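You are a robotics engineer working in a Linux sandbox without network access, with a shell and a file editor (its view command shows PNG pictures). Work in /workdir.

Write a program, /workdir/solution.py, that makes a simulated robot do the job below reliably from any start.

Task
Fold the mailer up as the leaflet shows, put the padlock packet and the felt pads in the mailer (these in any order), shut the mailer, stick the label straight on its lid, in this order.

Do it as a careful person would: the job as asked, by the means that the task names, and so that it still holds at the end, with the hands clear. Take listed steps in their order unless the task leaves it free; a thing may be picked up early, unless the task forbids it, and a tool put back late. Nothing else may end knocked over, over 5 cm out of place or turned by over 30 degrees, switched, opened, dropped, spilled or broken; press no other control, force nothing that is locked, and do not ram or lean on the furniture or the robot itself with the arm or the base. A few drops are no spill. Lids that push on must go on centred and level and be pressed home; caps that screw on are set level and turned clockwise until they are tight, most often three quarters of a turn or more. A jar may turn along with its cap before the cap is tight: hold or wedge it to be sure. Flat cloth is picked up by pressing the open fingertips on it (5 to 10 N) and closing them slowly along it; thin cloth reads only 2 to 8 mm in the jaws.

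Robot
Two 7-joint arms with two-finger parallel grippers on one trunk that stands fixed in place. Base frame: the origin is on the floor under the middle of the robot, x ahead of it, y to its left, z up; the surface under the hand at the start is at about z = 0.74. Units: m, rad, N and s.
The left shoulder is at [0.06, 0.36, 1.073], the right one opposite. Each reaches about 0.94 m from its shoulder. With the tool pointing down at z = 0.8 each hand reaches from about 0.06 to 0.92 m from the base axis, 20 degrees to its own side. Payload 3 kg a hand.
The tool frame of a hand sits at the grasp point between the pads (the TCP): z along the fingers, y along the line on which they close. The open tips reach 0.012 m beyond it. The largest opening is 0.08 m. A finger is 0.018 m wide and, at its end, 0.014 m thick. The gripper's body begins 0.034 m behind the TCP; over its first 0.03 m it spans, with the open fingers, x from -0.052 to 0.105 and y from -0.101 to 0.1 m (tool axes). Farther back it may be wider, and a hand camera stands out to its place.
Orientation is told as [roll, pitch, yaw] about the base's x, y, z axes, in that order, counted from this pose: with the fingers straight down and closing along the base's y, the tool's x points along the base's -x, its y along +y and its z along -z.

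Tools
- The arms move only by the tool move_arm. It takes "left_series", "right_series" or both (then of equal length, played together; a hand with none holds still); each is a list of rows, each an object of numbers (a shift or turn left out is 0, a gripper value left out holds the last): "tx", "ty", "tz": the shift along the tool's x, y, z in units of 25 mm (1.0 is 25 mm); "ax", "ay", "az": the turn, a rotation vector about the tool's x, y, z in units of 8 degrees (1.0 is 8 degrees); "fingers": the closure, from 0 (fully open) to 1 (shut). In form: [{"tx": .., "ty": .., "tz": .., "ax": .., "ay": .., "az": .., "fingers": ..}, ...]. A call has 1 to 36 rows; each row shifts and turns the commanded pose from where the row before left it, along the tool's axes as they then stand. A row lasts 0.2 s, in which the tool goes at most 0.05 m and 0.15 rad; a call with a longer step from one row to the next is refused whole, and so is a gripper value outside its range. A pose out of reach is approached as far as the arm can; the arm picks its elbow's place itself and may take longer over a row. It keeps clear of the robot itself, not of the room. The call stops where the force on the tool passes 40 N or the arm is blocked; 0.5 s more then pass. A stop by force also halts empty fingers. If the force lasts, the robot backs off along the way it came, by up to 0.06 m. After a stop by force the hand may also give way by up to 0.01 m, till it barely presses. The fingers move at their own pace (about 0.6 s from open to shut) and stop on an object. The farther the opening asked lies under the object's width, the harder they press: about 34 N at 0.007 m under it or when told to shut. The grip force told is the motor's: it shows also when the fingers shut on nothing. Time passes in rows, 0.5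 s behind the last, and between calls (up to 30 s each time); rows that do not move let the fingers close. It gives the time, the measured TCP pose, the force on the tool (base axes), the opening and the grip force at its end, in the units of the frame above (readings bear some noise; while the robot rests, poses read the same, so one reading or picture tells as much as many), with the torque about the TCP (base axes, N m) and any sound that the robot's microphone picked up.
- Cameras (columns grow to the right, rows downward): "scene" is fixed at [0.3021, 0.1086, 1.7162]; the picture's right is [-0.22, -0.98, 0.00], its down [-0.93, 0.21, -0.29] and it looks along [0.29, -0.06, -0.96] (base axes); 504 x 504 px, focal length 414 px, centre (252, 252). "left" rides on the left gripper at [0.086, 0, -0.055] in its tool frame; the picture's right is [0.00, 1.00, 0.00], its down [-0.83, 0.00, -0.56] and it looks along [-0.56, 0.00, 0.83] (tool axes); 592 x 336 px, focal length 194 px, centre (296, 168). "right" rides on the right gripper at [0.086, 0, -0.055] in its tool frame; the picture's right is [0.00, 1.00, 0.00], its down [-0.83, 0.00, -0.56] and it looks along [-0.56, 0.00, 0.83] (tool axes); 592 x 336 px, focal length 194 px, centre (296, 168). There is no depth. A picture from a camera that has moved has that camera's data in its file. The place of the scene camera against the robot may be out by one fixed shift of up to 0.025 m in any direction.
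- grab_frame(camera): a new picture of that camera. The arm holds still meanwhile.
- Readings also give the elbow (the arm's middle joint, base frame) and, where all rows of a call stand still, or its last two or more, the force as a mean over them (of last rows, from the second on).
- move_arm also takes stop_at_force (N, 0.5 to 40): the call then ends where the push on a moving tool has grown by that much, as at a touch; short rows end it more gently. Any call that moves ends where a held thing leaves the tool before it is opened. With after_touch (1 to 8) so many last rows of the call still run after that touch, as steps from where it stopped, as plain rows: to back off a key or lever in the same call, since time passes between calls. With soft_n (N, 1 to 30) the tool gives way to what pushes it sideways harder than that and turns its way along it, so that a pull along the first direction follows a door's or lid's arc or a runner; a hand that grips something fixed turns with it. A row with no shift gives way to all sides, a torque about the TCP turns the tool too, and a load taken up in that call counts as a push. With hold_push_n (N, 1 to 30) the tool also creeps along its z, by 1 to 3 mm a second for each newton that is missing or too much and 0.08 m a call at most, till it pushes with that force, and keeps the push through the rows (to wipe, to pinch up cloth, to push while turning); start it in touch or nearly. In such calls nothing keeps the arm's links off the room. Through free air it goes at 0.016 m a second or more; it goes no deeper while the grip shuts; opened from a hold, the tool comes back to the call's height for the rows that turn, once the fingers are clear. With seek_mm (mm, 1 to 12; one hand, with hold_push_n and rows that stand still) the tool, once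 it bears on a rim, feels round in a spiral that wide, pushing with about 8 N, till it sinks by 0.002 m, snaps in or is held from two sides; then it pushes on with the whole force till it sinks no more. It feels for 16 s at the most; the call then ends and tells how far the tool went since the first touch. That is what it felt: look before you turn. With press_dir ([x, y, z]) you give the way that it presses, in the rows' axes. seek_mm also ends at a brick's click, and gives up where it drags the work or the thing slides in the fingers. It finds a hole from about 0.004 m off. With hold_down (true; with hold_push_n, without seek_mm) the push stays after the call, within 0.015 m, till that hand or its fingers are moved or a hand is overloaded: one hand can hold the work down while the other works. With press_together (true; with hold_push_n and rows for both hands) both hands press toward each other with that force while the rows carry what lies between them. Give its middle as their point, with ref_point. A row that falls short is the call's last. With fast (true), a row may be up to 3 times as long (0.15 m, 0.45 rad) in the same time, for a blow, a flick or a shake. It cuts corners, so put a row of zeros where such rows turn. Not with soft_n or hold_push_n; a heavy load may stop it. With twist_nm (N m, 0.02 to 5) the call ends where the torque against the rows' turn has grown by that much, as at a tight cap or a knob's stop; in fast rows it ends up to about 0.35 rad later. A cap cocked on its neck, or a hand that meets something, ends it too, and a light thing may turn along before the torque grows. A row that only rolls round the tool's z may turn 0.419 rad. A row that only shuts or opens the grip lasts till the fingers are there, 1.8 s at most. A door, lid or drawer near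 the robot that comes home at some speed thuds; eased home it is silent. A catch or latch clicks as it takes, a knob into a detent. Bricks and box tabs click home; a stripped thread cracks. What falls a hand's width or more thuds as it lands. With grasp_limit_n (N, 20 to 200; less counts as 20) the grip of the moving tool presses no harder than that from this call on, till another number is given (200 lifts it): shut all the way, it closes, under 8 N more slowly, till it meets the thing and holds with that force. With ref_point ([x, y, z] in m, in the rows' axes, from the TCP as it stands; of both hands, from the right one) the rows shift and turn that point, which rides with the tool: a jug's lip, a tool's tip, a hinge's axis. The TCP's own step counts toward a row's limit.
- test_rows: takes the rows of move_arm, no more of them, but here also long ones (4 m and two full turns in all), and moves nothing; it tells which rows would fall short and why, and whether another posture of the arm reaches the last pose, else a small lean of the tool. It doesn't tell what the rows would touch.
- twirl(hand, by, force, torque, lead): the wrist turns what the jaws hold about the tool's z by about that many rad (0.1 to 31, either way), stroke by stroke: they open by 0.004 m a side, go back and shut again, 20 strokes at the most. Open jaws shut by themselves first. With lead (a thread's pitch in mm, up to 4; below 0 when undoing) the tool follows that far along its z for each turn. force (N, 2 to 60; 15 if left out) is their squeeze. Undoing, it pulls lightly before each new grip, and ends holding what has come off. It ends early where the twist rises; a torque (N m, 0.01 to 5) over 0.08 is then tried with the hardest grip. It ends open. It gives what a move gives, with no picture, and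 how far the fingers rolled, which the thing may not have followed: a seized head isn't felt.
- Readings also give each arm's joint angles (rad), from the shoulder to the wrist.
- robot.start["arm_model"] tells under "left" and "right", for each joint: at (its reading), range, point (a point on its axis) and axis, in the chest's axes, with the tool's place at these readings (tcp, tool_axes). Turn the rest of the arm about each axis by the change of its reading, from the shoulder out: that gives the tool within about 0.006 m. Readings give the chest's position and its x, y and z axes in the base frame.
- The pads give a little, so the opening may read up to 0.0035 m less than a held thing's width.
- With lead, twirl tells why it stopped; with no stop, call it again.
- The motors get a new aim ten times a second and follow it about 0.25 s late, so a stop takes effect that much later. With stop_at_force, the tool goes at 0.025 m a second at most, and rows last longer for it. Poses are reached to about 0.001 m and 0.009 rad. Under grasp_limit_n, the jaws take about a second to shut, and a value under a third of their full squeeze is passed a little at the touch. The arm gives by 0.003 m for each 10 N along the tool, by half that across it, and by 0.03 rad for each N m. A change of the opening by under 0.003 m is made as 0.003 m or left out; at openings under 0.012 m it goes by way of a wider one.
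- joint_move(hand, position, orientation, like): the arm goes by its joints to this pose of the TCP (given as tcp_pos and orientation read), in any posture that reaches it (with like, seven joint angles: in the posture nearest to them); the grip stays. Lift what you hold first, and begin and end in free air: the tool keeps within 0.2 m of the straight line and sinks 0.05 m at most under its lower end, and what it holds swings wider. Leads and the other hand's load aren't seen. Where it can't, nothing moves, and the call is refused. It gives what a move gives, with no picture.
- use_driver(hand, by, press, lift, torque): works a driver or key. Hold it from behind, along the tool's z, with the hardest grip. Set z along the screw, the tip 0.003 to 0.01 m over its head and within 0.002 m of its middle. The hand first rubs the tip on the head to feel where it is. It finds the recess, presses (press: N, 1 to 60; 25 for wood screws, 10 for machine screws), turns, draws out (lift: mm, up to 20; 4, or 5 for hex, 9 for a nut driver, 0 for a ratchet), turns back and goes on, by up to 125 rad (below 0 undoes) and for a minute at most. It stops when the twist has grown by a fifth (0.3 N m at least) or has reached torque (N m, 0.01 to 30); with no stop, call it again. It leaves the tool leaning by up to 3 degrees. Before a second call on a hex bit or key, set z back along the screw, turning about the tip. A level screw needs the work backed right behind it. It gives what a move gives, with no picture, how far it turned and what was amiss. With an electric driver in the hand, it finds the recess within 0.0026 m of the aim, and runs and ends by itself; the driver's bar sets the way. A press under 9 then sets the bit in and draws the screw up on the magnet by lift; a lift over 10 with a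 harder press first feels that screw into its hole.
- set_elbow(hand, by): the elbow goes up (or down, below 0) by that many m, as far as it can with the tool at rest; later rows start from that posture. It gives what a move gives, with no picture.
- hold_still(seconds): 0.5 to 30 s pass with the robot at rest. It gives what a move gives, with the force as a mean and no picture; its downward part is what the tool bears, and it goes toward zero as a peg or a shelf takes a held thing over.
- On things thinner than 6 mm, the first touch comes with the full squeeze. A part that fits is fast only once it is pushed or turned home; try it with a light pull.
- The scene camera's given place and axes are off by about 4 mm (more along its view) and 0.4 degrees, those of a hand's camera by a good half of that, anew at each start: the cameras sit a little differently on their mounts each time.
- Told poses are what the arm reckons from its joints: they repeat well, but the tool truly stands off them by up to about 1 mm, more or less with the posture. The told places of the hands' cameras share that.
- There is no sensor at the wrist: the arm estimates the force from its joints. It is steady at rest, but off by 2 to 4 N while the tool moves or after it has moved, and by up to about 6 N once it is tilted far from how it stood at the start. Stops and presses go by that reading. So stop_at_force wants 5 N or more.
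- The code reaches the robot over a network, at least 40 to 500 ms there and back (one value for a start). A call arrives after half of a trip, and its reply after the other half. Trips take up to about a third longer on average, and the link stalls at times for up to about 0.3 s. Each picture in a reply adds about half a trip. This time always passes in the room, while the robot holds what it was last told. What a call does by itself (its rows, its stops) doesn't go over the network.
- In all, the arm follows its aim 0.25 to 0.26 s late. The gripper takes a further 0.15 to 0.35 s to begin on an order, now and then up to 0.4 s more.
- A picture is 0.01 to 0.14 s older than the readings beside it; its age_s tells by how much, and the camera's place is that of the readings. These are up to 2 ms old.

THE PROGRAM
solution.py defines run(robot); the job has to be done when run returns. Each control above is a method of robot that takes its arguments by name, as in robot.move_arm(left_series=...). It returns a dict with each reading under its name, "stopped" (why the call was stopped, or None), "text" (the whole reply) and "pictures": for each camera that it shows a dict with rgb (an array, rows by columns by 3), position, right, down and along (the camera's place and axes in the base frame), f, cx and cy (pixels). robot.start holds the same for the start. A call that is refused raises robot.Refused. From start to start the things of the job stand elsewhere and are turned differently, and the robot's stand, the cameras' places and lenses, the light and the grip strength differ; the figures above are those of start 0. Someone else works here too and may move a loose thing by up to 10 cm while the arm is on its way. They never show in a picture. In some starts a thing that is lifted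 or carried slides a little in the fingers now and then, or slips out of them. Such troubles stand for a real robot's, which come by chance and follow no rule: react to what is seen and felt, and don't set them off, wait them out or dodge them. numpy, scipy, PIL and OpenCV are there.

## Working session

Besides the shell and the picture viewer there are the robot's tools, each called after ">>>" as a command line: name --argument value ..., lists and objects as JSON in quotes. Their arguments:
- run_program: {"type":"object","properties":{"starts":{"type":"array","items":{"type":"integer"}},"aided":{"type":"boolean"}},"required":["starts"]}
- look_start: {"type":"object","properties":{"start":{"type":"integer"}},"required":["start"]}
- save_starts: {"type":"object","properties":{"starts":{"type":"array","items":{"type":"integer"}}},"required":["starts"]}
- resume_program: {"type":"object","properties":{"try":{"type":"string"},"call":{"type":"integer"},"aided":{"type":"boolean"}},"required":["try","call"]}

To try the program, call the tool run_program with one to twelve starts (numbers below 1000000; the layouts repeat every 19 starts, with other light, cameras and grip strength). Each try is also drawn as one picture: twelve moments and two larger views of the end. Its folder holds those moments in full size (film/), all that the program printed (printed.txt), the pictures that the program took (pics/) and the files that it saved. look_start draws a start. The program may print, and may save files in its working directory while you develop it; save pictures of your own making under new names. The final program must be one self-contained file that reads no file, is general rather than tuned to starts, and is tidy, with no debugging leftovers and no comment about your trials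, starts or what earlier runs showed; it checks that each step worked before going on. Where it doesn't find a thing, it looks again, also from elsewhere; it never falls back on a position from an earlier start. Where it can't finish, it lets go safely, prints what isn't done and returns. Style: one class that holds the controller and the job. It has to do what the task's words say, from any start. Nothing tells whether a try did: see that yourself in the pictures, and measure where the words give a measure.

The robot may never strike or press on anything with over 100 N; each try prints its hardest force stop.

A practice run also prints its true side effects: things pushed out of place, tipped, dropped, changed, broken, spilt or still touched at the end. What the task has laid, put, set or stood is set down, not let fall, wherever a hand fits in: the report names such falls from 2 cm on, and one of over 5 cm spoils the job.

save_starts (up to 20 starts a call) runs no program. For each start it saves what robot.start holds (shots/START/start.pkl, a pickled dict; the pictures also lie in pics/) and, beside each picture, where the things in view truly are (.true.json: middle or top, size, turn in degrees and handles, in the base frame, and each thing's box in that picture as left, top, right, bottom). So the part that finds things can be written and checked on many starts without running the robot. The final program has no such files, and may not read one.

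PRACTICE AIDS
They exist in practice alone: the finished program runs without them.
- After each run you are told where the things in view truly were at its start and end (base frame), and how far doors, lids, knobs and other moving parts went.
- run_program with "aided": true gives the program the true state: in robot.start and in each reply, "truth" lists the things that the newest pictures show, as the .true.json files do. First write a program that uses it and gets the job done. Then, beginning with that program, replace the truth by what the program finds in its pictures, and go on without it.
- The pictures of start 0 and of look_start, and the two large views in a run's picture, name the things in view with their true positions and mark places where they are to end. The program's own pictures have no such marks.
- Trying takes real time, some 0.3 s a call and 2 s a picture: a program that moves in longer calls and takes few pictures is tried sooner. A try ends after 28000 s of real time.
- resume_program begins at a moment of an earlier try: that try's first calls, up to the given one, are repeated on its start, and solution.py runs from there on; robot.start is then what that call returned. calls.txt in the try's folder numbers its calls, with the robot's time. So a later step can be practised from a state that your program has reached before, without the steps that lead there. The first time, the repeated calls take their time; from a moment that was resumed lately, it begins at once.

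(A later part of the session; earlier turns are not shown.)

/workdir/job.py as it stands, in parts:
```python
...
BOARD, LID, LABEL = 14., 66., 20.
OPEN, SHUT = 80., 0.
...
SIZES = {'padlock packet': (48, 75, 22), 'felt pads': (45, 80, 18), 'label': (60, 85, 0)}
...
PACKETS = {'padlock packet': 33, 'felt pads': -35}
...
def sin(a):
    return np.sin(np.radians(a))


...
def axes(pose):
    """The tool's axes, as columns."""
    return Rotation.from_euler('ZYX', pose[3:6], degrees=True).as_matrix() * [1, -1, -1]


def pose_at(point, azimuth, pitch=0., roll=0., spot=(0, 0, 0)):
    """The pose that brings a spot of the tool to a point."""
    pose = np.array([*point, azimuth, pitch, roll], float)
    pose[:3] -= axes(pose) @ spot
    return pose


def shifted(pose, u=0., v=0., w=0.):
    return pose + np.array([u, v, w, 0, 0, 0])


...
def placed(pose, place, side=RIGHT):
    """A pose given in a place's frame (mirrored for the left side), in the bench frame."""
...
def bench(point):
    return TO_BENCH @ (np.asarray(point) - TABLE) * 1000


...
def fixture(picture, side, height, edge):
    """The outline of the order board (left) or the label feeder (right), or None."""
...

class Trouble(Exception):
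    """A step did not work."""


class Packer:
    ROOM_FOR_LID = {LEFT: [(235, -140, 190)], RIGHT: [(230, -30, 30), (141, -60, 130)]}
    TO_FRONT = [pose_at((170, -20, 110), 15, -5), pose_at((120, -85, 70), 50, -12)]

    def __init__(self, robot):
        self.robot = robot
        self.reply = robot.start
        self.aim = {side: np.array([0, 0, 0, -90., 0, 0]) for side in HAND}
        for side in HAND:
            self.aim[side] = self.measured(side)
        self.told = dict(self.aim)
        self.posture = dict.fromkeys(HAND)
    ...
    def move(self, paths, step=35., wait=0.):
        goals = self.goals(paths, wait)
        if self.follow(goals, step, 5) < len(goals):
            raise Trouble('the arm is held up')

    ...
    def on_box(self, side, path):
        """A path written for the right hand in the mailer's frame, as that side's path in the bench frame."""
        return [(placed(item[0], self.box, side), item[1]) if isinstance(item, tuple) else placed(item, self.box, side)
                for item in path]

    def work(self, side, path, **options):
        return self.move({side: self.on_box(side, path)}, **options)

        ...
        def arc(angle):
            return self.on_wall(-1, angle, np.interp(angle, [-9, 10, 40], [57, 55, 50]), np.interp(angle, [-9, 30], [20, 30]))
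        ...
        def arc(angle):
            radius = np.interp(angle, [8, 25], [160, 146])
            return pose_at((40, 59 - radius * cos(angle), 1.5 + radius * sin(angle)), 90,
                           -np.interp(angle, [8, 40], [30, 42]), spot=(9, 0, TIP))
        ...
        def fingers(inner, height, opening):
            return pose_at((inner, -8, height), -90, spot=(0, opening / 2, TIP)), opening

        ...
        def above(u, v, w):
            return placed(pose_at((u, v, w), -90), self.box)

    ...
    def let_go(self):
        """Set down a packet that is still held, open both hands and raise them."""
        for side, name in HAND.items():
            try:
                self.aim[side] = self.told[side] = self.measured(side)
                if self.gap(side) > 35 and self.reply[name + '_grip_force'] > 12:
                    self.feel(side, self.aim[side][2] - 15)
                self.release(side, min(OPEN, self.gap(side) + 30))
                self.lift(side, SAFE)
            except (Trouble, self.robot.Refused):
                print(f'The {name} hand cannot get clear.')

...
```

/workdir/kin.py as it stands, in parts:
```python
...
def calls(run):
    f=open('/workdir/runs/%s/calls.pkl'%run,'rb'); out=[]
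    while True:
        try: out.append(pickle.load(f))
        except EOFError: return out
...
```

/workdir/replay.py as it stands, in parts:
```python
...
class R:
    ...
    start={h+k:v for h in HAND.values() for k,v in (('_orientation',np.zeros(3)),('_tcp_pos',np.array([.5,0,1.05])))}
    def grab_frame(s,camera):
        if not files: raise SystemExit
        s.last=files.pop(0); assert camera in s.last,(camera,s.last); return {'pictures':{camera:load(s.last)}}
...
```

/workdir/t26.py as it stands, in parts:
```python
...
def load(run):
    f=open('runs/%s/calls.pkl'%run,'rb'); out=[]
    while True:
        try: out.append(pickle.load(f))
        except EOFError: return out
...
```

```bash
cd /workdir && cat > mont.py <<'E'
"""python3 mont.py NNN : per try, the left camera over the packed mailer and the last right-camera picture"""
import sys,glob,json,numpy as np
from PIL import Image,ImageDraw
from job import bench
rows=[]
for run in sorted(glob.glob('runs/%s_start*'%sys.argv[1])):
    fs=sorted(glob.glob(run+'/pics/*_left.png'))
    # the last left picture taken from low over the mailer
    c=[f for f in fs if (lambda j: 185<bench(j['position'])[2]<215 and j['along'][0]>0.4)(json.load(open(f[:-4]+'.json')))]
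    a=Image.open(c[-1]).convert('RGB').crop((146,30,446,250)); b=Image.open(sorted(glob.glob(run+'/pics/*_right.png'))[-1]).convert('RGB').crop((146,10,446,230))
    im=Image.new('RGB',(300,440)); im.paste(a,(0,0)); im.paste(b,(0,220)); ImageDraw.Draw(im).text((3,3),run[-8:]+' '+c[-1][-12:-9],fill='red'); rows.append(im)
W=5; M=Image.new('RGB',(300*W,440*((len(rows)+W-1)//W)))
for i,im in enumerate(rows): M.paste(im,(300*(i%W),440*(i//W)))
M.save('v/mont.png')
E
python3 mont.py 064; sed -n 232,305p runs/064_start308/calls.txt | cut -c1-60 | tr '\n' ';'
```

```text
232 639.4 s grab_frame;233 641.3 s move_arm;234 646.0 s move_arm;235 647.1 s move_arm;236 650.5 s move_arm;237 651.0 s grab_frame;238 651.7 s grab_frame;239 654.5 s move_arm;240 655.6 s move_arm;241 659.8 s move_arm;242 661.8 s move_arm;243 662.2 s grab_frame;244 662.9 s grab_frame;245 665.1 s move_arm;246 668.1 s joint_move;247 668.5 s grab_frame;248 671.9 s move_arm;249 672.4 s grab_frame;250 674.2 s move_arm;251 679.8 s move_arm;252 681.0 s move_arm;253 684.3 s move_arm;254 684.9 s grab_frame;255 685.6 s grab_frame;256 691.2 s move_arm;257 692.4 s move_arm;258 696.8 s move_arm;259 700.0 s move_arm;260 701.9 s move_arm;261 702.3 s grab_frame;262 703.0 s grab_frame;263 705.1 s move_arm;264 709.8 s joint_move;265 711.3 s move_arm;266 712.4 s move_arm;267 712.9 s grab_frame;268 713.6 s grab_frame;269 719.4 s move_arm;270 723.0 s move_arm;271 727.6 s move_arm;272 733.8 s move_arm;273 735.9 s move_arm;274 738.4 s move_arm;275 741.1 s move_arm;276 744.7 s move_arm;277 745.2 s grab_frame;278 745.9 s grab_frame;279 747.7 s move_arm;280 748.9 s move_arm;281 749.4 s grab_frame;282 750.2 s grab_frame;283 756.0 s move_arm;284 758.3 s move_arm;285 762.9 s move_arm;286 769.1 s move_arm;287 771.3 s move_arm;288 773.7 s move_arm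;289 776.8 s move_arm;290 780.5 s move_arm;291 780.9 s grab_frame;292 781.6 s grab_frame;293 785.2 s move_arm;294 786.6 s move_arm;295 788.0 s move_arm;296 789.2 s move_arm;297 790.4 s move_arm;298 791.5 s move_arm;299 794.8 s move_arm;300 799.0 s move_arm;301 802.8 s move_arm;302 806.4 s move_arm;303 808.8 s move_arm;304 811.2 s move_arm;305 814.0 s move_arm;
```

View /workdir/v/mont.png

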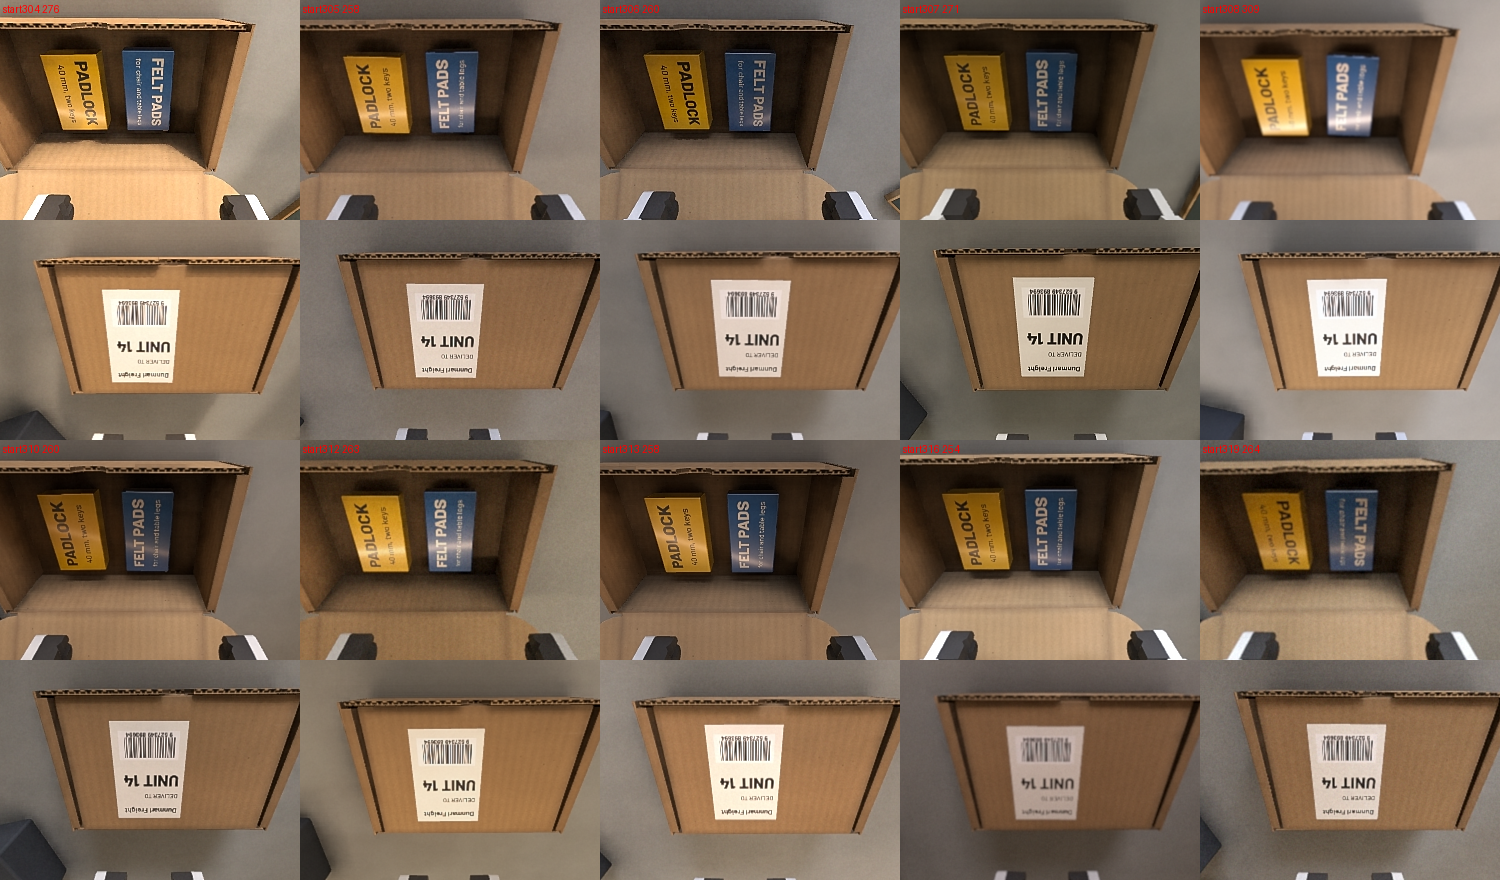

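```bash
cd /workdir && python3 - <<'E'
import glob,json
from PIL import Image,ImageDraw
from job import bench
fs=[f for f in sorted(glob.glob('runs/064_start308/pics/*.png')) if 237<=int(f.split('/')[-1][:3])<=310]
W=5; M=Image.new('RGB',(355*W,202*((len(fs)+W-1)//W)))
for i,f in enumerate(fs):
    j=json.load(open(f[:-4]+'.json'))
    im=Image.open(f).convert('RGB').resize((355,202)); ImageDraw.Draw(im).text((3,3),f.split('/')[-1]+' %s'%bench(j['position']).round(0),fill='red'); M.paste(im,(355*(i%W),202*(i//W)))
M.save('v/a.png')
E
sed -n 190,232p runs/064_start308/calls.txt | cut -c1-60 | tr '\n' ';'
```

```text
190 549.0 s move_arm;191 550.9 s move_arm;192 555.8 s joint_move;193 556.2 s grab_frame;194 559.2 s move_arm;195 559.7 s grab_frame;196 561.6 s move_arm;197 566.3 s move_arm;198 567.4 s move_arm;199 570.9 s move_arm;200 571.4 s grab_frame;201 572.1 s grab_frame;202 574.4 s move_arm;203 575.5 s move_arm;204 581.1 s move_arm;205 583.1 s move_arm;206 583.7 s grab_frame;207 584.4 s grab_frame;208 586.5 s move_arm;209 588.9 s joint_move;210 589.4 s grab_frame;211 592.3 s move_arm;212 592.8 s grab_frame;213 594.7 s move_arm;214 599.4 s move_arm;215 600.5 s move_arm;216 604.1 s move_arm;217 604.5 s grab_frame;218 605.3 s grab_frame;219 612.1 s move_arm;220 613.3 s move_arm;221 617.7 s move_arm;222 620.9 s move_arm;223 622.7 s move_arm;224 623.1 s grab_frame;225 623.8 s grab_frame;226 626.0 s move_arm;227 629.2 s joint_move;228 629.6 s grab_frame;229 634.5 s move_arm;230 635.0 s grab_frame;231 638.9 s move_arm;232 639.4 s grab_frame;
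```

View /workdir/v/a.png

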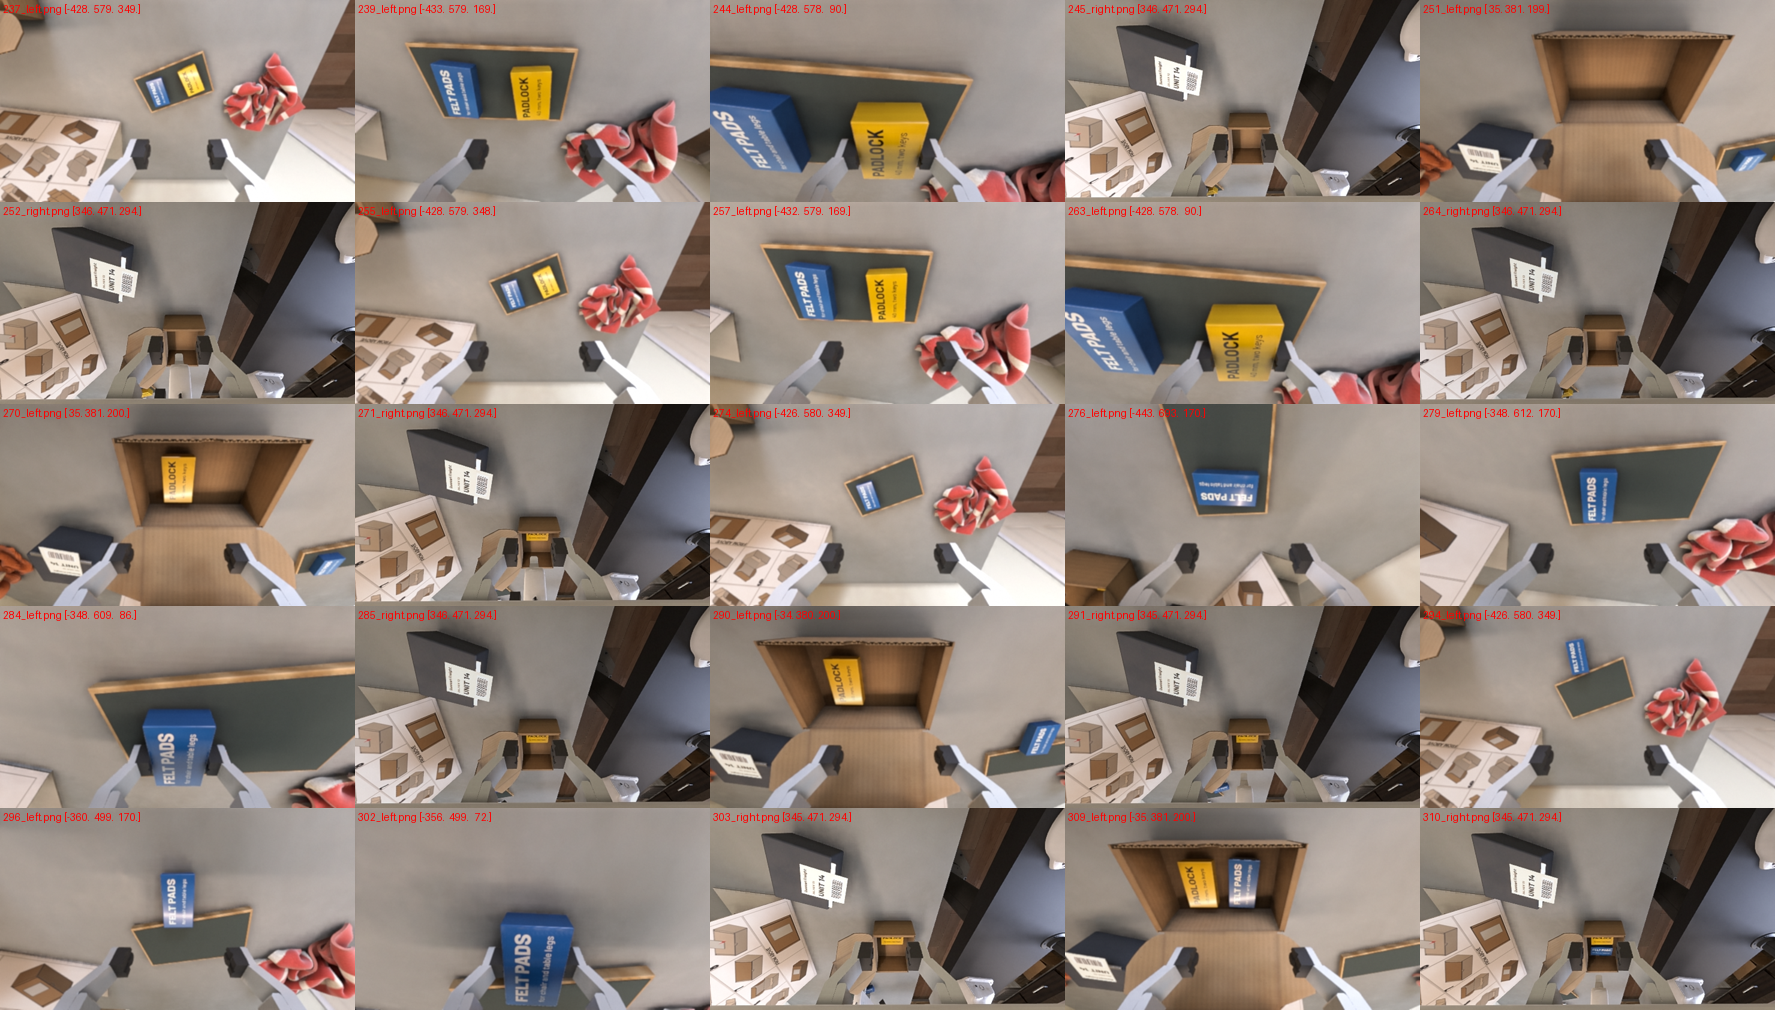

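```bash
cd /workdir && cat > seq.py <<'E'
"""python3 seq.py NNN : moves between pictures, per try"""
import sys,glob
for run in sorted(glob.glob('runs/%s_start*'%sys.argv[1])):
    out=[];n=0;prev=None
    for l in open(run+'/calls.txt'):
        k=l.split()[3]
        if k=='grab_frame':
            if n: out.append(n)
            n=0
        else: n+=1
    print(run[-3:],' '.join('%2d'%x for x in out))
E
python3 seq.py 064
```

```text
304  2  4  1  5  3 13  9 10 10 13 10  6  4 29  7 10  6 21  1  1  4  5  2  1  6  1  4  5  4  8  2  8 19  3  5  1 11  3 17
305  3  4  1  5  3 13  9 10 10 12 10  6  4 23  7 10  6 19  1  4  5  2  1  4  5  4  8  2  8 21  3  5  1 11  3 17
306  2  4  1  5  3 13  9 11 10 12 10  6  4 23  7 10  6 21  1  4  5  2  1  4  5  4  8  2  8 20  3  5  1 11  3 18
307  3  4  1  5  3 13  9 10 10 12 10  6  4 23  7 10  6 18  1  4  5  2  1  4  4  2  1  4  5  4  8  2  8 20  3  5  1 10  3 19
308  2  4  1  5  3 13  9 10 10 12 10  6  4 29  7 10  6 25  1  4  4  2  1  4  5  2  1  1  4  4  2  1  4  5  4  8  2  8 19  3  5  1 11  3 17
310  2  4  1  5  3 13  9 10 10 12 10  6  4 27  7 10  6 19  1  4  5  2  1  4  5  4  8  2  8 20  3  5  1 10  3 18
312  3  4  1  5  3 13  9 10 10 12 10  6  4 27  7 10  6 18  1  4  5  2  1  1  4  5  4  8  2  8 18  3  5  1 11  3 17
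313  2  4  1  5  3 13  9 10 10 12 10  6  4 25  7 10  6 18  1  4  5  2  1  4  5  4  8  2  8 18  3  5  1 10  3 18
316  2  4  1  5  3 13  9 10 10 12 10  6  4 23  7 10  6 19  1  4  5  2  1  4  5  4  8  2  8 19  3  5  1 11  3 18
319  3  4  1  5  3 13  9 11 10 13 10  6  4 27  7 10  6 19  1  4  5  2  1  1  4  5  4  8  2  8 19  3  5  1 10  3 19
```

```bash
cd /workdir && cp job.py job_old14.py && python3 - <<'E'
import ast,re,collections
s=open('job.py').read()
t=ast.parse(s)
words=collections.Counter(re.findall(r'[A-Za-z_]\w*',s))
for n in ast.walk(t):
    if isinstance(n,(ast.FunctionDef,ast.ClassDef)) and words[n.name]<2: print('unused def',n.name)
    if isinstance(n,ast.FunctionDef):
        used={x.id for x in ast.walk(n) if isinstance(x,ast.Name) and isinstance(x.ctx,ast.Load)}
        for a in n.args.args:
            if a.arg not in used and a.arg!='self': print('unused arg',n.name,a.arg)
        for x in ast.walk(n):
            if isinstance(x,ast.Name) and isinstance(x.ctx,ast.Store) and x.id not in used and x.id!='_': print('unused local',n.name,x.id)
    if isinstance(n,ast.Name) and isinstance(n.ctx,ast.Store) and words[n.id]<2: print('unused',n.id)
print(max(map(len,s.split('\n'))), [i+1 for i,l in enumerate(s.split('\n')) if len(l)>130])
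print([l.strip() for l in s.split('\n') if '#' in l])
E
grep -n "return self.move(paths\|return self.move({side: self.on_box" job.py; grep -n "Trouble" *.py | grep -v "^job\|^solution" | head
```

```text
unused def __init__
139 [235, 296, 299, 540, 634, 717, 741, 883, 938, 1044, 1092, 1207, 1217]
['# ---- pictures', '# Shadows on the table look a little brown, and card that faces the daylight looks pale.', '# ---- motion', '# ---- looking', '# ---- walls', "# The fingers cross the flap's crease at a slant, so that they do not catch on it.", '# ---- sides', '# ---- packets', '# ---- lid', '# ---- label', '# ---- the job']
457:        return self.move({side: self.on_box(side, path)}, **options)
```

```bash
cd /workdir && for n in 235 296 299 540 634 717 741 883 938 1044 1092 1207 1217; do sed -n "${n}p" job.py; done
```

```text
                     for u in np.linspace(-0.5, 0.5, 9) * SIZES[other][0] for v in np.linspace(-0.5, 0.5, 21) * SIZES[other][1]]).T
        best = min((best + np.r_[u, v, yaw, np.zeros(len(free))] for u in steps for v in steps for yaw in (-24, 0, 24)), key=misfit)
        best = minimize(misfit, best, method='Nelder-Mead', options={'initial_simplex': simplex, 'xatol': 0.1 * size, 'fatol': 1e9}).x
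            self.around = {side: fixture(picture, side, height, self.edge) for side, picture, height in zip(HAND, high, (BOARD, 72))}
        self.move({side: self.on_box(side, [pose_at((220, 0, 230), 10)]), -side: self.on_box(-side, [pose_at((70, 50, 150), 90, 10)])})
            return pose_at((10, 59 - 99 * cos(angle), 3 + 99 * sin(angle)), -90, np.interp(angle, [5, 30], [18, 0]), spot=(9, 0, TIP))
            self.work(LEFT, [arc(a) for a in range(140, 79, -10)] + [shifted(arc(80), v=70, w=10), shifted(arc(80), u=150, v=70, w=50)])
        point = (98 + 118 * cos(angle) + 1.5 * sin(angle), np.interp(angle, [40, 65], [0, -35]), 1.5 + 118 * sin(angle) - 1.5 * cos(angle))
        self.work(side, [fingers(70, 30, 45), fingers(55, 45, OPEN), fingers(55, 110, OPEN), pose_at((170, -20, 200), -90)], step=10.)
        self.move({LEFT: path + [above(min(hand[0] - self.box[0], -200), -10, 68), above(-150, -10, 100), above(PACKETS[name], 0, 100)]})
            self.work(side, [(shifted(grip, u=90, w=50), OPEN), shifted(grip, *(-45 * axes(grip)[:, 2])), grip, (grip, SHUT)], wait=1.)
            self.move({RIGHT: [(placed(pose, place), opening) for pose, opening in (self.on_label(*step) for step in steps)]}, **options)
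            pose, _ = self.on_label(42.5 - 56.3 * cos(angle) - 13 * sin(40) - back, LID + 56.3 * sin(angle) + 13 * cos(40), opening)
```

```bash
cd /workdir && python3 - <<'E'
import ast
s=old=open('job.py').read()
def wrap(a,after,indent):
    global s
    assert s.count(a)==1,a
    k=a.index(after)+len(after)
    s=s.replace(a,a[:k]+'\n'+' '*indent+a[k:].lstrip())
wrap("for u in np.linspace(-0.5, 0.5, 9) * SIZES[other][0] for v in","SIZES[other][0]",21)
wrap("np.zeros(len(free))] for u in steps","np.zeros(len(free))]",20)
wrap("method='Nelder-Mead', options={'initial_simplex': simplex","'Nelder-Mead',",24)
wrap("fixture(picture, side, height, self.edge) for side","self.edge)",27)
wrap("[pose_at((220, 0, 230), 10)]), -side:","10)]),",19)
wrap("3 + 99 * sin(angle)), -90, np.interp(angle, [5, 30], [18, 0]), spot","[18, 0]),",27)
wrap("[arc(a) for a in range(140, 79, -10)] + [shifted(arc(80), v=70","-10)]",22)
wrap("np.interp(angle, [40, 65], [0, -35]), 1.5","-35]),",17)
wrap("fingers(55, 110, OPEN), pose_at((170, -20, 200), -90)]","110, OPEN),",25)
wrap("-10, 68), above(-150, -10, 100), above(PACKETS","-10, 100),",33)
wrap("shifted(grip, *(-45 * axes(grip)[:, 2])), grip, (grip, SHUT)]","[:, 2])),",29)
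wrap("[(placed(pose, place), opening) for pose, opening in (self.on_label","opening)",31)
wrap("13 * sin(40) - back, LID + 56.3","back,",36)
assert ast.dump(ast.parse(s))==ast.dump(ast.parse(old))
s=s.replace('''class Trouble(Exception):
    """A step did not work."""


class Packer:
''','''class Packer:
    """The controller and the job. A step that does not work, after its retries, raises RuntimeError."""

''')
s=s.replace('raise Trouble(','raise RuntimeError(').replace('except (Trouble, ','except (RuntimeError, ')
s=s.replace("        return self.move({side: self.on_box(side, path)}, **options)","        self.move({side: self.on_box(side, path)}, **options)")
assert 'Trouble' not in s
open('job.py','w').write(s)
E
diff job_old14.py job.py | grep '^>' | grep -v RuntimeError; cp job.py solution.py; export OMP_NUM_THREADS=1 OPENBLAS_NUM_THREADS=1; timeout 400 python3 replay.py 064_start305 2>&1 | tail -3
```

```text
>                      for u in np.linspace(-0.5, 0.5, 9) * SIZES[other][0]
>                      for v in np.linspace(-0.5, 0.5, 21) * SIZES[other][1]]).T
>         best = min((best + np.r_[u, v, yaw, np.zeros(len(free))]
>                     for u in steps for v in steps for yaw in (-24, 0, 24)), key=misfit)
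>         best = minimize(misfit, best, method='Nelder-Mead',
>                         options={'initial_simplex': simplex, 'xatol': 0.1 * size, 'fatol': 1e9}).x
> 
>         self.move({side: self.on_box(side, path)}, **options)
>             self.around = {side: fixture(picture, side, height, self.edge)
>                            for side, picture, height in zip(HAND, high, (BOARD, 72))}
>         self.move({side: self.on_box(side, [pose_at((220, 0, 230), 10)]),
>                    -side: self.on_box(-side, [pose_at((70, 50, 150), 90, 10)])})
>             return pose_at((10, 59 - 99 * cos(angle), 3 + 99 * sin(angle)), -90, np.interp(angle, [5, 30], [18, 0]),
>                            spot=(9, 0, TIP))
>             self.work(LEFT, [arc(a) for a in range(140, 79, -10)]
>                       + [shifted(arc(80), v=70, w=10), shifted(arc(80), u=150, v=70, w=50)])
>         point = (98 + 118 * cos(angle) + 1.5 * sin(angle), np.interp(angle, [40, 65], [0, -35]),
>                  1.5 + 118 * sin(angle) - 1.5 * cos(angle))
>         self.work(side, [fingers(70, 30, 45), fingers(55, 45, OPEN), fingers(55, 110, OPEN),
>                          pose_at((170, -20, 200), -90)], step=10.)
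>         self.move({LEFT: path + [above(min(hand[0] - self.box[0], -200), -10, 68), above(-150, -10, 100),
>                                  above(PACKETS[name], 0, 100)]})
>             self.work(side, [(shifted(grip, u=90, w=50), OPEN), shifted(grip, *(-45 * axes(grip)[:, 2])),
>                              grip, (grip, SHUT)], wait=1.)
>             self.move({RIGHT: [(placed(pose, place), opening)
>                                for pose, opening in (self.on_label(*step) for step in steps)]}, **options)
>             pose, _ = self.on_label(42.5 - 56.3 * cos(angle) - 13 * sin(40) - back,
>                                     LID + 56.3 * sin(angle) + 13 * cos(40), opening)
    if self.reply['stopped']:
       ~~~~~~~~~~^^^^^^^^^^^
KeyError: 'stopped'
```

```bash
cd /workdir && sed -i "s/^    def grab_frame(s,camera):/    start['stopped']=None\n    def grab_frame(s,camera):/" replay.py && export OMP_NUM_THREADS=1 OPENBLAS_NUM_THREADS=1; timeout 500 python3 replay.py 064_start305 2>&1 | tail -3 | cut -c1-200; cmp job.py solution.py && echo same
```

```text
328 lay_label stick_label [  2.4 446.5  -0.1] 
346 label_on_lid stick_label [ -0.1 447.2   0.1] 
365 label_on_lid stick_label [ -0.2 447.    0. ] 
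same
```

>>> run_program --starts '[309,311,314,315,317,318,320,321,322,1007,1015,1016]'

```text
start 309: the program ran to its end; ended at 657 s after 316 calls; force stops 0; side effects: none; picture: runs/065_start309/film.png
truly, at the start (base frame, m): mailer middle [0.364, -0.017, 0.741], turned -96.0 degrees; padlock packet middle [0.432, 0.334, 0.765], turned 16.0 degrees; mailer inside top [0.368, -0.017, 0.743], turned -96.0 degrees; felt pads middle [0.411, 0.431, 0.763], turned 7.0 degrees; address label middle [0.569, -0.284, 0.815], turned -114.0 degrees; mailer right lid wing middle [0.53, -0.147, 0.741], turned to 0.0 degrees (shut 90.0, open 0.0); mailer lid middle [0.542, -0.037, 0.741], turned to -0.0 degrees (shut 90.0, open 0.0); mailer back wall middle [0.454, -0.027, 0.741], turned to -0.0 degrees (shut 90.0, open 0.0); mailer right back ear middle [0.439, -0.147, 0.741], turned to 0.0 degrees (shut 90.0, open 0.0); mailer tuck flap middle [0.627, -0.047, 0.741], turned to -0.0 degrees (shut 90.0, open 0.0); order board middle [0.422, 0.383, 0.747], turned 12.0 degrees; mailer left lid wing middle [0.555, 0.073, 0.741], turned to 0.0 degrees (shut 90.0, open 0.0); mailer right outer wall middle [0.349, -0.146, 0.741], turned to -0.0 degrees (shut 90.0, open 0.0); label feeder middle [0.606, -0.3, 0.777], turned -114.0 degrees; mailer right wall top middle [0.345, -0.181, 0.741], turned to 0.0 degrees (shut 90.0, open 0.0); mailer left back ear middle [0.466, 0.094, 0.741], turned to 0.0 degrees (shut 90.0, open 0.0)
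truly, at the end (base frame, m): address label middle [0.447, -0.021, 0.804], turned -90.0 degrees; mailer lid middle [0.448, 0.001, 0.802], turned to 91.5 degrees (shut 90.0, open 0.0); mailer right wall top middle [0.448, -0.094, 0.804], turned to 93.1 degrees (shut 90.0, open 0.0); mailer back wall middle [0.506, 0.001, 0.773], turned to 90.8 degrees (shut 90.0, open 0.0); mailer right lid wing middle [0.449, -0.087, 0.779], turned to 89.0 degrees (shut 90.0, open 0.0); mailer right inner wall middle [0.448, -0.091, 0.773], turned to 86.3 degrees (shut 90.0, open 0.0); mailer right outer wall middle [0.448, -0.098, 0.773], turned to 89.6 degrees (shut 90.0, open 0.0); mailer left wall top middle [0.447, 0.096, 0.804], turned to 91.6 degrees (shut 90.0, open 0.0); mailer tuck flap middle [0.391, 0.001, 0.772], turned to 88.1 degrees (shut 90.0, open 0.0); mailer front wall middle [0.388, 0.001, 0.773], turned to 89.4 degrees (shut 90.0, open 0.0); mailer right front ear middle [0.415, -0.094, 0.772], turned to 89.5 degrees (shut 90.0, open 0.0); mailer left lid wing middle [0.448, 0.088, 0.779], turned to 90.5 degrees (shut 90.0, open 0.0); mailer left inner wall middle [0.447, 0.092, 0.773], turned to 87.7 degrees (shut 90.0, open 0.0); mailer left outer wall middle [0.447, 0.099, 0.773], turned to 89.6 degrees (shut 90.0, open 0.0); mailer left front ear middle [0.414, 0.096, 0.772], turned to 89.5 degrees (shut 90.0, open 0.0); order board middle [0.422, 0.383, 0.747], turned 12.0 degrees
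truly, parts that move: mailer right lid wing turns from 90 (shut) to 0 (open) degrees: 0 at the start, 0 to 157.5 on the way, 89 at the end; mailer lid turns from 90 (shut) to 0 (open) degrees: -0 at the start, -89.8 to 91.5 on the way, 91.5 at the end; mailer back wall turns from 90 (shut) to 0 (open) degrees: -0 at the start, -0 to 139 on the way, 90.8 at the end; mailer right back ear turns from 90 (shut) to 0 (open) degrees: 0 at the start, -8.6 to 157.4 on the way, 89.5 at the end; mailer tuck flap turns from 90 (shut) to 0 (open) degrees: -0 at the start, -1.4 to 112.5 on the way, 88.1 at the end; mailer left lid wing turns from 90 (shut) to 0 (open) degrees: 0 at the start, 0 to 160.6 on the way, 90.5 at the end; mailer right outer wall turns from 90 (shut) to 0 (open) degrees: -0 at the start, -0 to 90.4 on the way, 89.6 at the end; mailer right wall top turns from 90 (shut) to 0 (open) degrees: 0 at the start, 0 to 99.1 on the way, 93.1 at the end
The mailer is folded, packed, shut and labelled.

start 311: the program ran to its end; ended at 663 s after 314 calls; force stops 1, the hardest at 40 N; side effects: none; picture: runs/065_start311/film.png
truly, at the start (base frame, m): mailer middle [0.493, -0.064, 0.741], turned -111.0 degrees; padlock packet middle [0.606, 0.304, 0.765], turned -102.0 degrees; mailer inside top [0.497, -0.066, 0.743], turned -111.0 degrees; felt pads middle [0.702, 0.277, 0.763], turned -111.0 degrees; address label middle [0.627, -0.361, 0.815], turned -122.0 degrees; order board middle [0.654, 0.29, 0.747], turned -106.0 degrees; mailer right lid wing middle [0.621, -0.232, 0.741], turned to 0.0 degrees (shut 90.0, open 0.0); mailer lid middle [0.66, -0.129, 0.741], turned to -0.0 degrees (shut 90.0, open 0.0); mailer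 right back ear middle [0.532, -0.209, 0.741], turned to 0.0 degrees (shut 90.0, open 0.0); mailer tuck flap middle [0.74, -0.16, 0.741], turned to -0.0 degrees (shut 90.0, open 0.0); mailer back wall middle [0.578, -0.097, 0.741], turned to -0.0 degrees (shut 90.0, open 0.0); label feeder middle [0.661, -0.383, 0.777], turned -122.0 degrees; mailer left inner wall middle [0.565, 0.121, 0.741], turned to 0.0 degrees (shut 90.0, open 0.0); mailer leaflet middle [0.896, -0.096, 0.873], turned -99.0 degrees; mailer left lid wing middle [0.701, -0.026, 0.741], turned to 0.0 degrees (shut 90.0, open 0.0); mailer left wall top middle [0.553, 0.089, 0.741], turned to 0.0 degrees (shut 90.0, open 0.0)
truly, at the end (base frame, m): address label middle [0.45, -0.044, 0.804], turned -89.0 degrees; mailer lid middle [0.448, -0.023, 0.802], turned to 91.3 degrees (shut 90.0, open 0.0); mailer right wall top middle [0.45, -0.119, 0.804], turned to 92.7 degrees (shut 90.0, open 0.0); mailer back wall middle [0.506, -0.022, 0.773], turned to 91.0 degrees (shut 90.0, open 0.0); mailer right lid wing middle [0.45, -0.11, 0.779], turned to 90.0 degrees (shut 90.0, open 0.0); mailer right inner wall middle [0.45, -0.115, 0.773], turned to 86.6 degrees (shut 90.0, open 0.0); mailer left wall top middle [0.445, 0.072, 0.804], turned to 91.5 degrees (shut 90.0, open 0.0); mailer right outer wall middle [0.45, -0.122, 0.773], turned to 89.6 degrees (shut 90.0, open 0.0); mailer tuck flap middle [0.391, -0.025, 0.772], turned to 88.3 degrees (shut 90.0, open 0.0); mailer front wall middle [0.388, -0.025, 0.773], turned to 89.3 degrees (shut 90.0, open 0.0); mailer right front ear middle [0.417, -0.119, 0.772], turned to 89.5 degrees (shut 90.0, open 0.0); mailer left lid wing middle [0.446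, 0.064, 0.779], turned to 90.0 degrees (shut 90.0, open 0.0); mailer left inner wall middle [0.445, 0.068, 0.773], turned to 87.9 degrees (shut 90.0, open 0.0); mailer left outer wall middle [0.445, 0.075, 0.773], turned to 89.6 degrees (shut 90.0, open 0.0); mailer left front ear middle [0.412, 0.071, 0.772], turned to 89.5 degrees (shut 90.0, open 0.0); order board middle [0.654, 0.29, 0.747], turned -106.0 degrees
truly, parts that move: mailer right lid wing turns from 90 (shut) to 0 (open) degrees: 0 at the start, 0 to 159.7 on the way, 90 at the end; mailer lid turns from 90 (shut) to 0 (open) degrees: -0 at the start, -89.2 to 91.3 on the way, 91.3 at the end; mailer right back ear turns from 90 (shut) to 0 (open) degrees: 0 at the start, -5.3 to 159.4 on the way, 89.5 at the end; mailer tuck flap turns from 90 (shut) to 0 (open) degrees: -0 at the start, -1.3 to 118.5 on the way, 88.3 at the end; mailer back wall turns from 90 (shut) to 0 (open) degrees: -0 at the start, -0 to 137.4 on the way, 91 at the end; mailer left inner wall turns from 90 (shut) to 0 (open) degrees: 0 at the start, 0 to 110.7 on the way, 87.9 at the end; mailer left lid wing turns from 90 (shut) to 0 (open) degrees: 0 at the start, 0 to 159.6 on the way, 90 at the end; mailer left wall top turns from 90 (shut) to 0 (open) degrees: 0 at the start, -0.2 to 98.9 on the way, 91.5 at the end
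The mailer is folded, packed, shut and labelled.

start 314: the program ran to its end; ended at 827 s after 341 calls; force stops 1, the hardest at 40 N; side effects: none; picture: runs/065_start314/film.png
truly, at the start (base frame, m): mailer middle [0.436, 0.003, 0.741], turned -72.0 degrees; padlock packet middle [0.646, 0.384, 0.765], turned -38.0 degrees; mailer inside top [0.44, 0.005, 0.743], turned -72.0 degrees; felt pads middle [0.712, 0.459, 0.763], turned -47.0 degrees; address label middle [0.589, -0.303, 0.815], turned -112.0 degrees; mailer left lid wing middle [0.574, 0.163, 0.741], turned to 0.0 degrees (shut 90.0, open 0.0); mailer left back ear middle [0.484, 0.146, 0.741], turned to 0.0 degrees (shut 90.0, open 0.0); mailer right back ear middle [0.558, -0.085, 0.741], turned to 0.0 degrees (shut 90.0, open 0.0); mailer right lid wing middle [0.641, -0.047, 0.741], turned to 0.0 degrees (shut 90.0, open 0.0); mailer left inner wall middle [0.375, 0.193, 0.741], turned to 0.0 degrees (shut 90.0, open 0.0); mailer left wall top middle [0.386, 0.16, 0.741], turned to 0.0 degrees (shut 90.0, open 0.0); mailer left outer wall middle [0.396, 0.127, 0.741], turned to -0.0 degrees (shut 90.0, open 0.0); mailer right wall top middle [0.486, -0.154, 0.741], turned to 0.0 degrees (shut 90.0, open 0.0); mailer right inner wall middle [0.497, -0.186, 0.741], turned to 0.0 degrees (shut 90.0, open 0.0); order board middle [0.679, 0.422, 0.747], turned -42.0 degrees; label feeder middle [0.626, -0.318, 0.777], turned -112.0 degrees
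truly, at the end (base frame, m): mailer middle [0.445, 0.001, 0.741], turned -89.0 degrees; address label middle [0.448, -0.021, 0.804], turned -89.0 degrees; mailer lid middle [0.445, 0.001, 0.802], turned to 91.5 degrees (shut 90.0, open 0.0); mailer right wall top middle [0.446, -0.094, 0.804], turned to 93.4 degrees (shut 90.0, open 0.0); mailer back wall middle [0.503, 0.002, 0.773], turned to 90.8 degrees (shut 90.0, open 0.0); mailer right lid wing middle [0.447, -0.086, 0.779], turned to 89.8 degrees (shut 90.0, open 0.0); mailer right inner wall middle [0.446, -0.09, 0.773], turned to 86.0 degrees (shut 90.0, open 0.0); mailer left wall top middle [0.444, 0.097, 0.804], turned to 91.9 degrees (shut 90.0, open 0.0); mailer tuck flap middle [0.389, 0.001, 0.772], turned to 88.1 degrees (shut 90.0, open 0.0); mailer right outer wall middle [0.446, -0.097, 0.773], turned to 89.6 degrees (shut 90.0, open 0.0); mailer front wall middle [0.385, 0.001, 0.773], turned to 89.3 degrees (shut 90.0, open 0.0); mailer right front ear middle [0.413, -0.094, 0.772], turned to 89.5 degrees (shut 90.0, open 0.0); mailer left lid wing middle [0.445, 0.088, 0.779], turned to 90.5 degrees (shut 90.0, open 0.0); mailer left inner wall middle [0.444, 0.093, 0.773], turned to 87.5 degrees (shut 90.0, open 0.0); mailer left outer wall middle [0.444, 0.1, 0.773], turned to 89.6 degrees (shut 90.0, open 0.0); mailer left front ear middle [0.411, 0.096, 0.772], turned to 89.5 degrees (shut 90.0, open 0.0)
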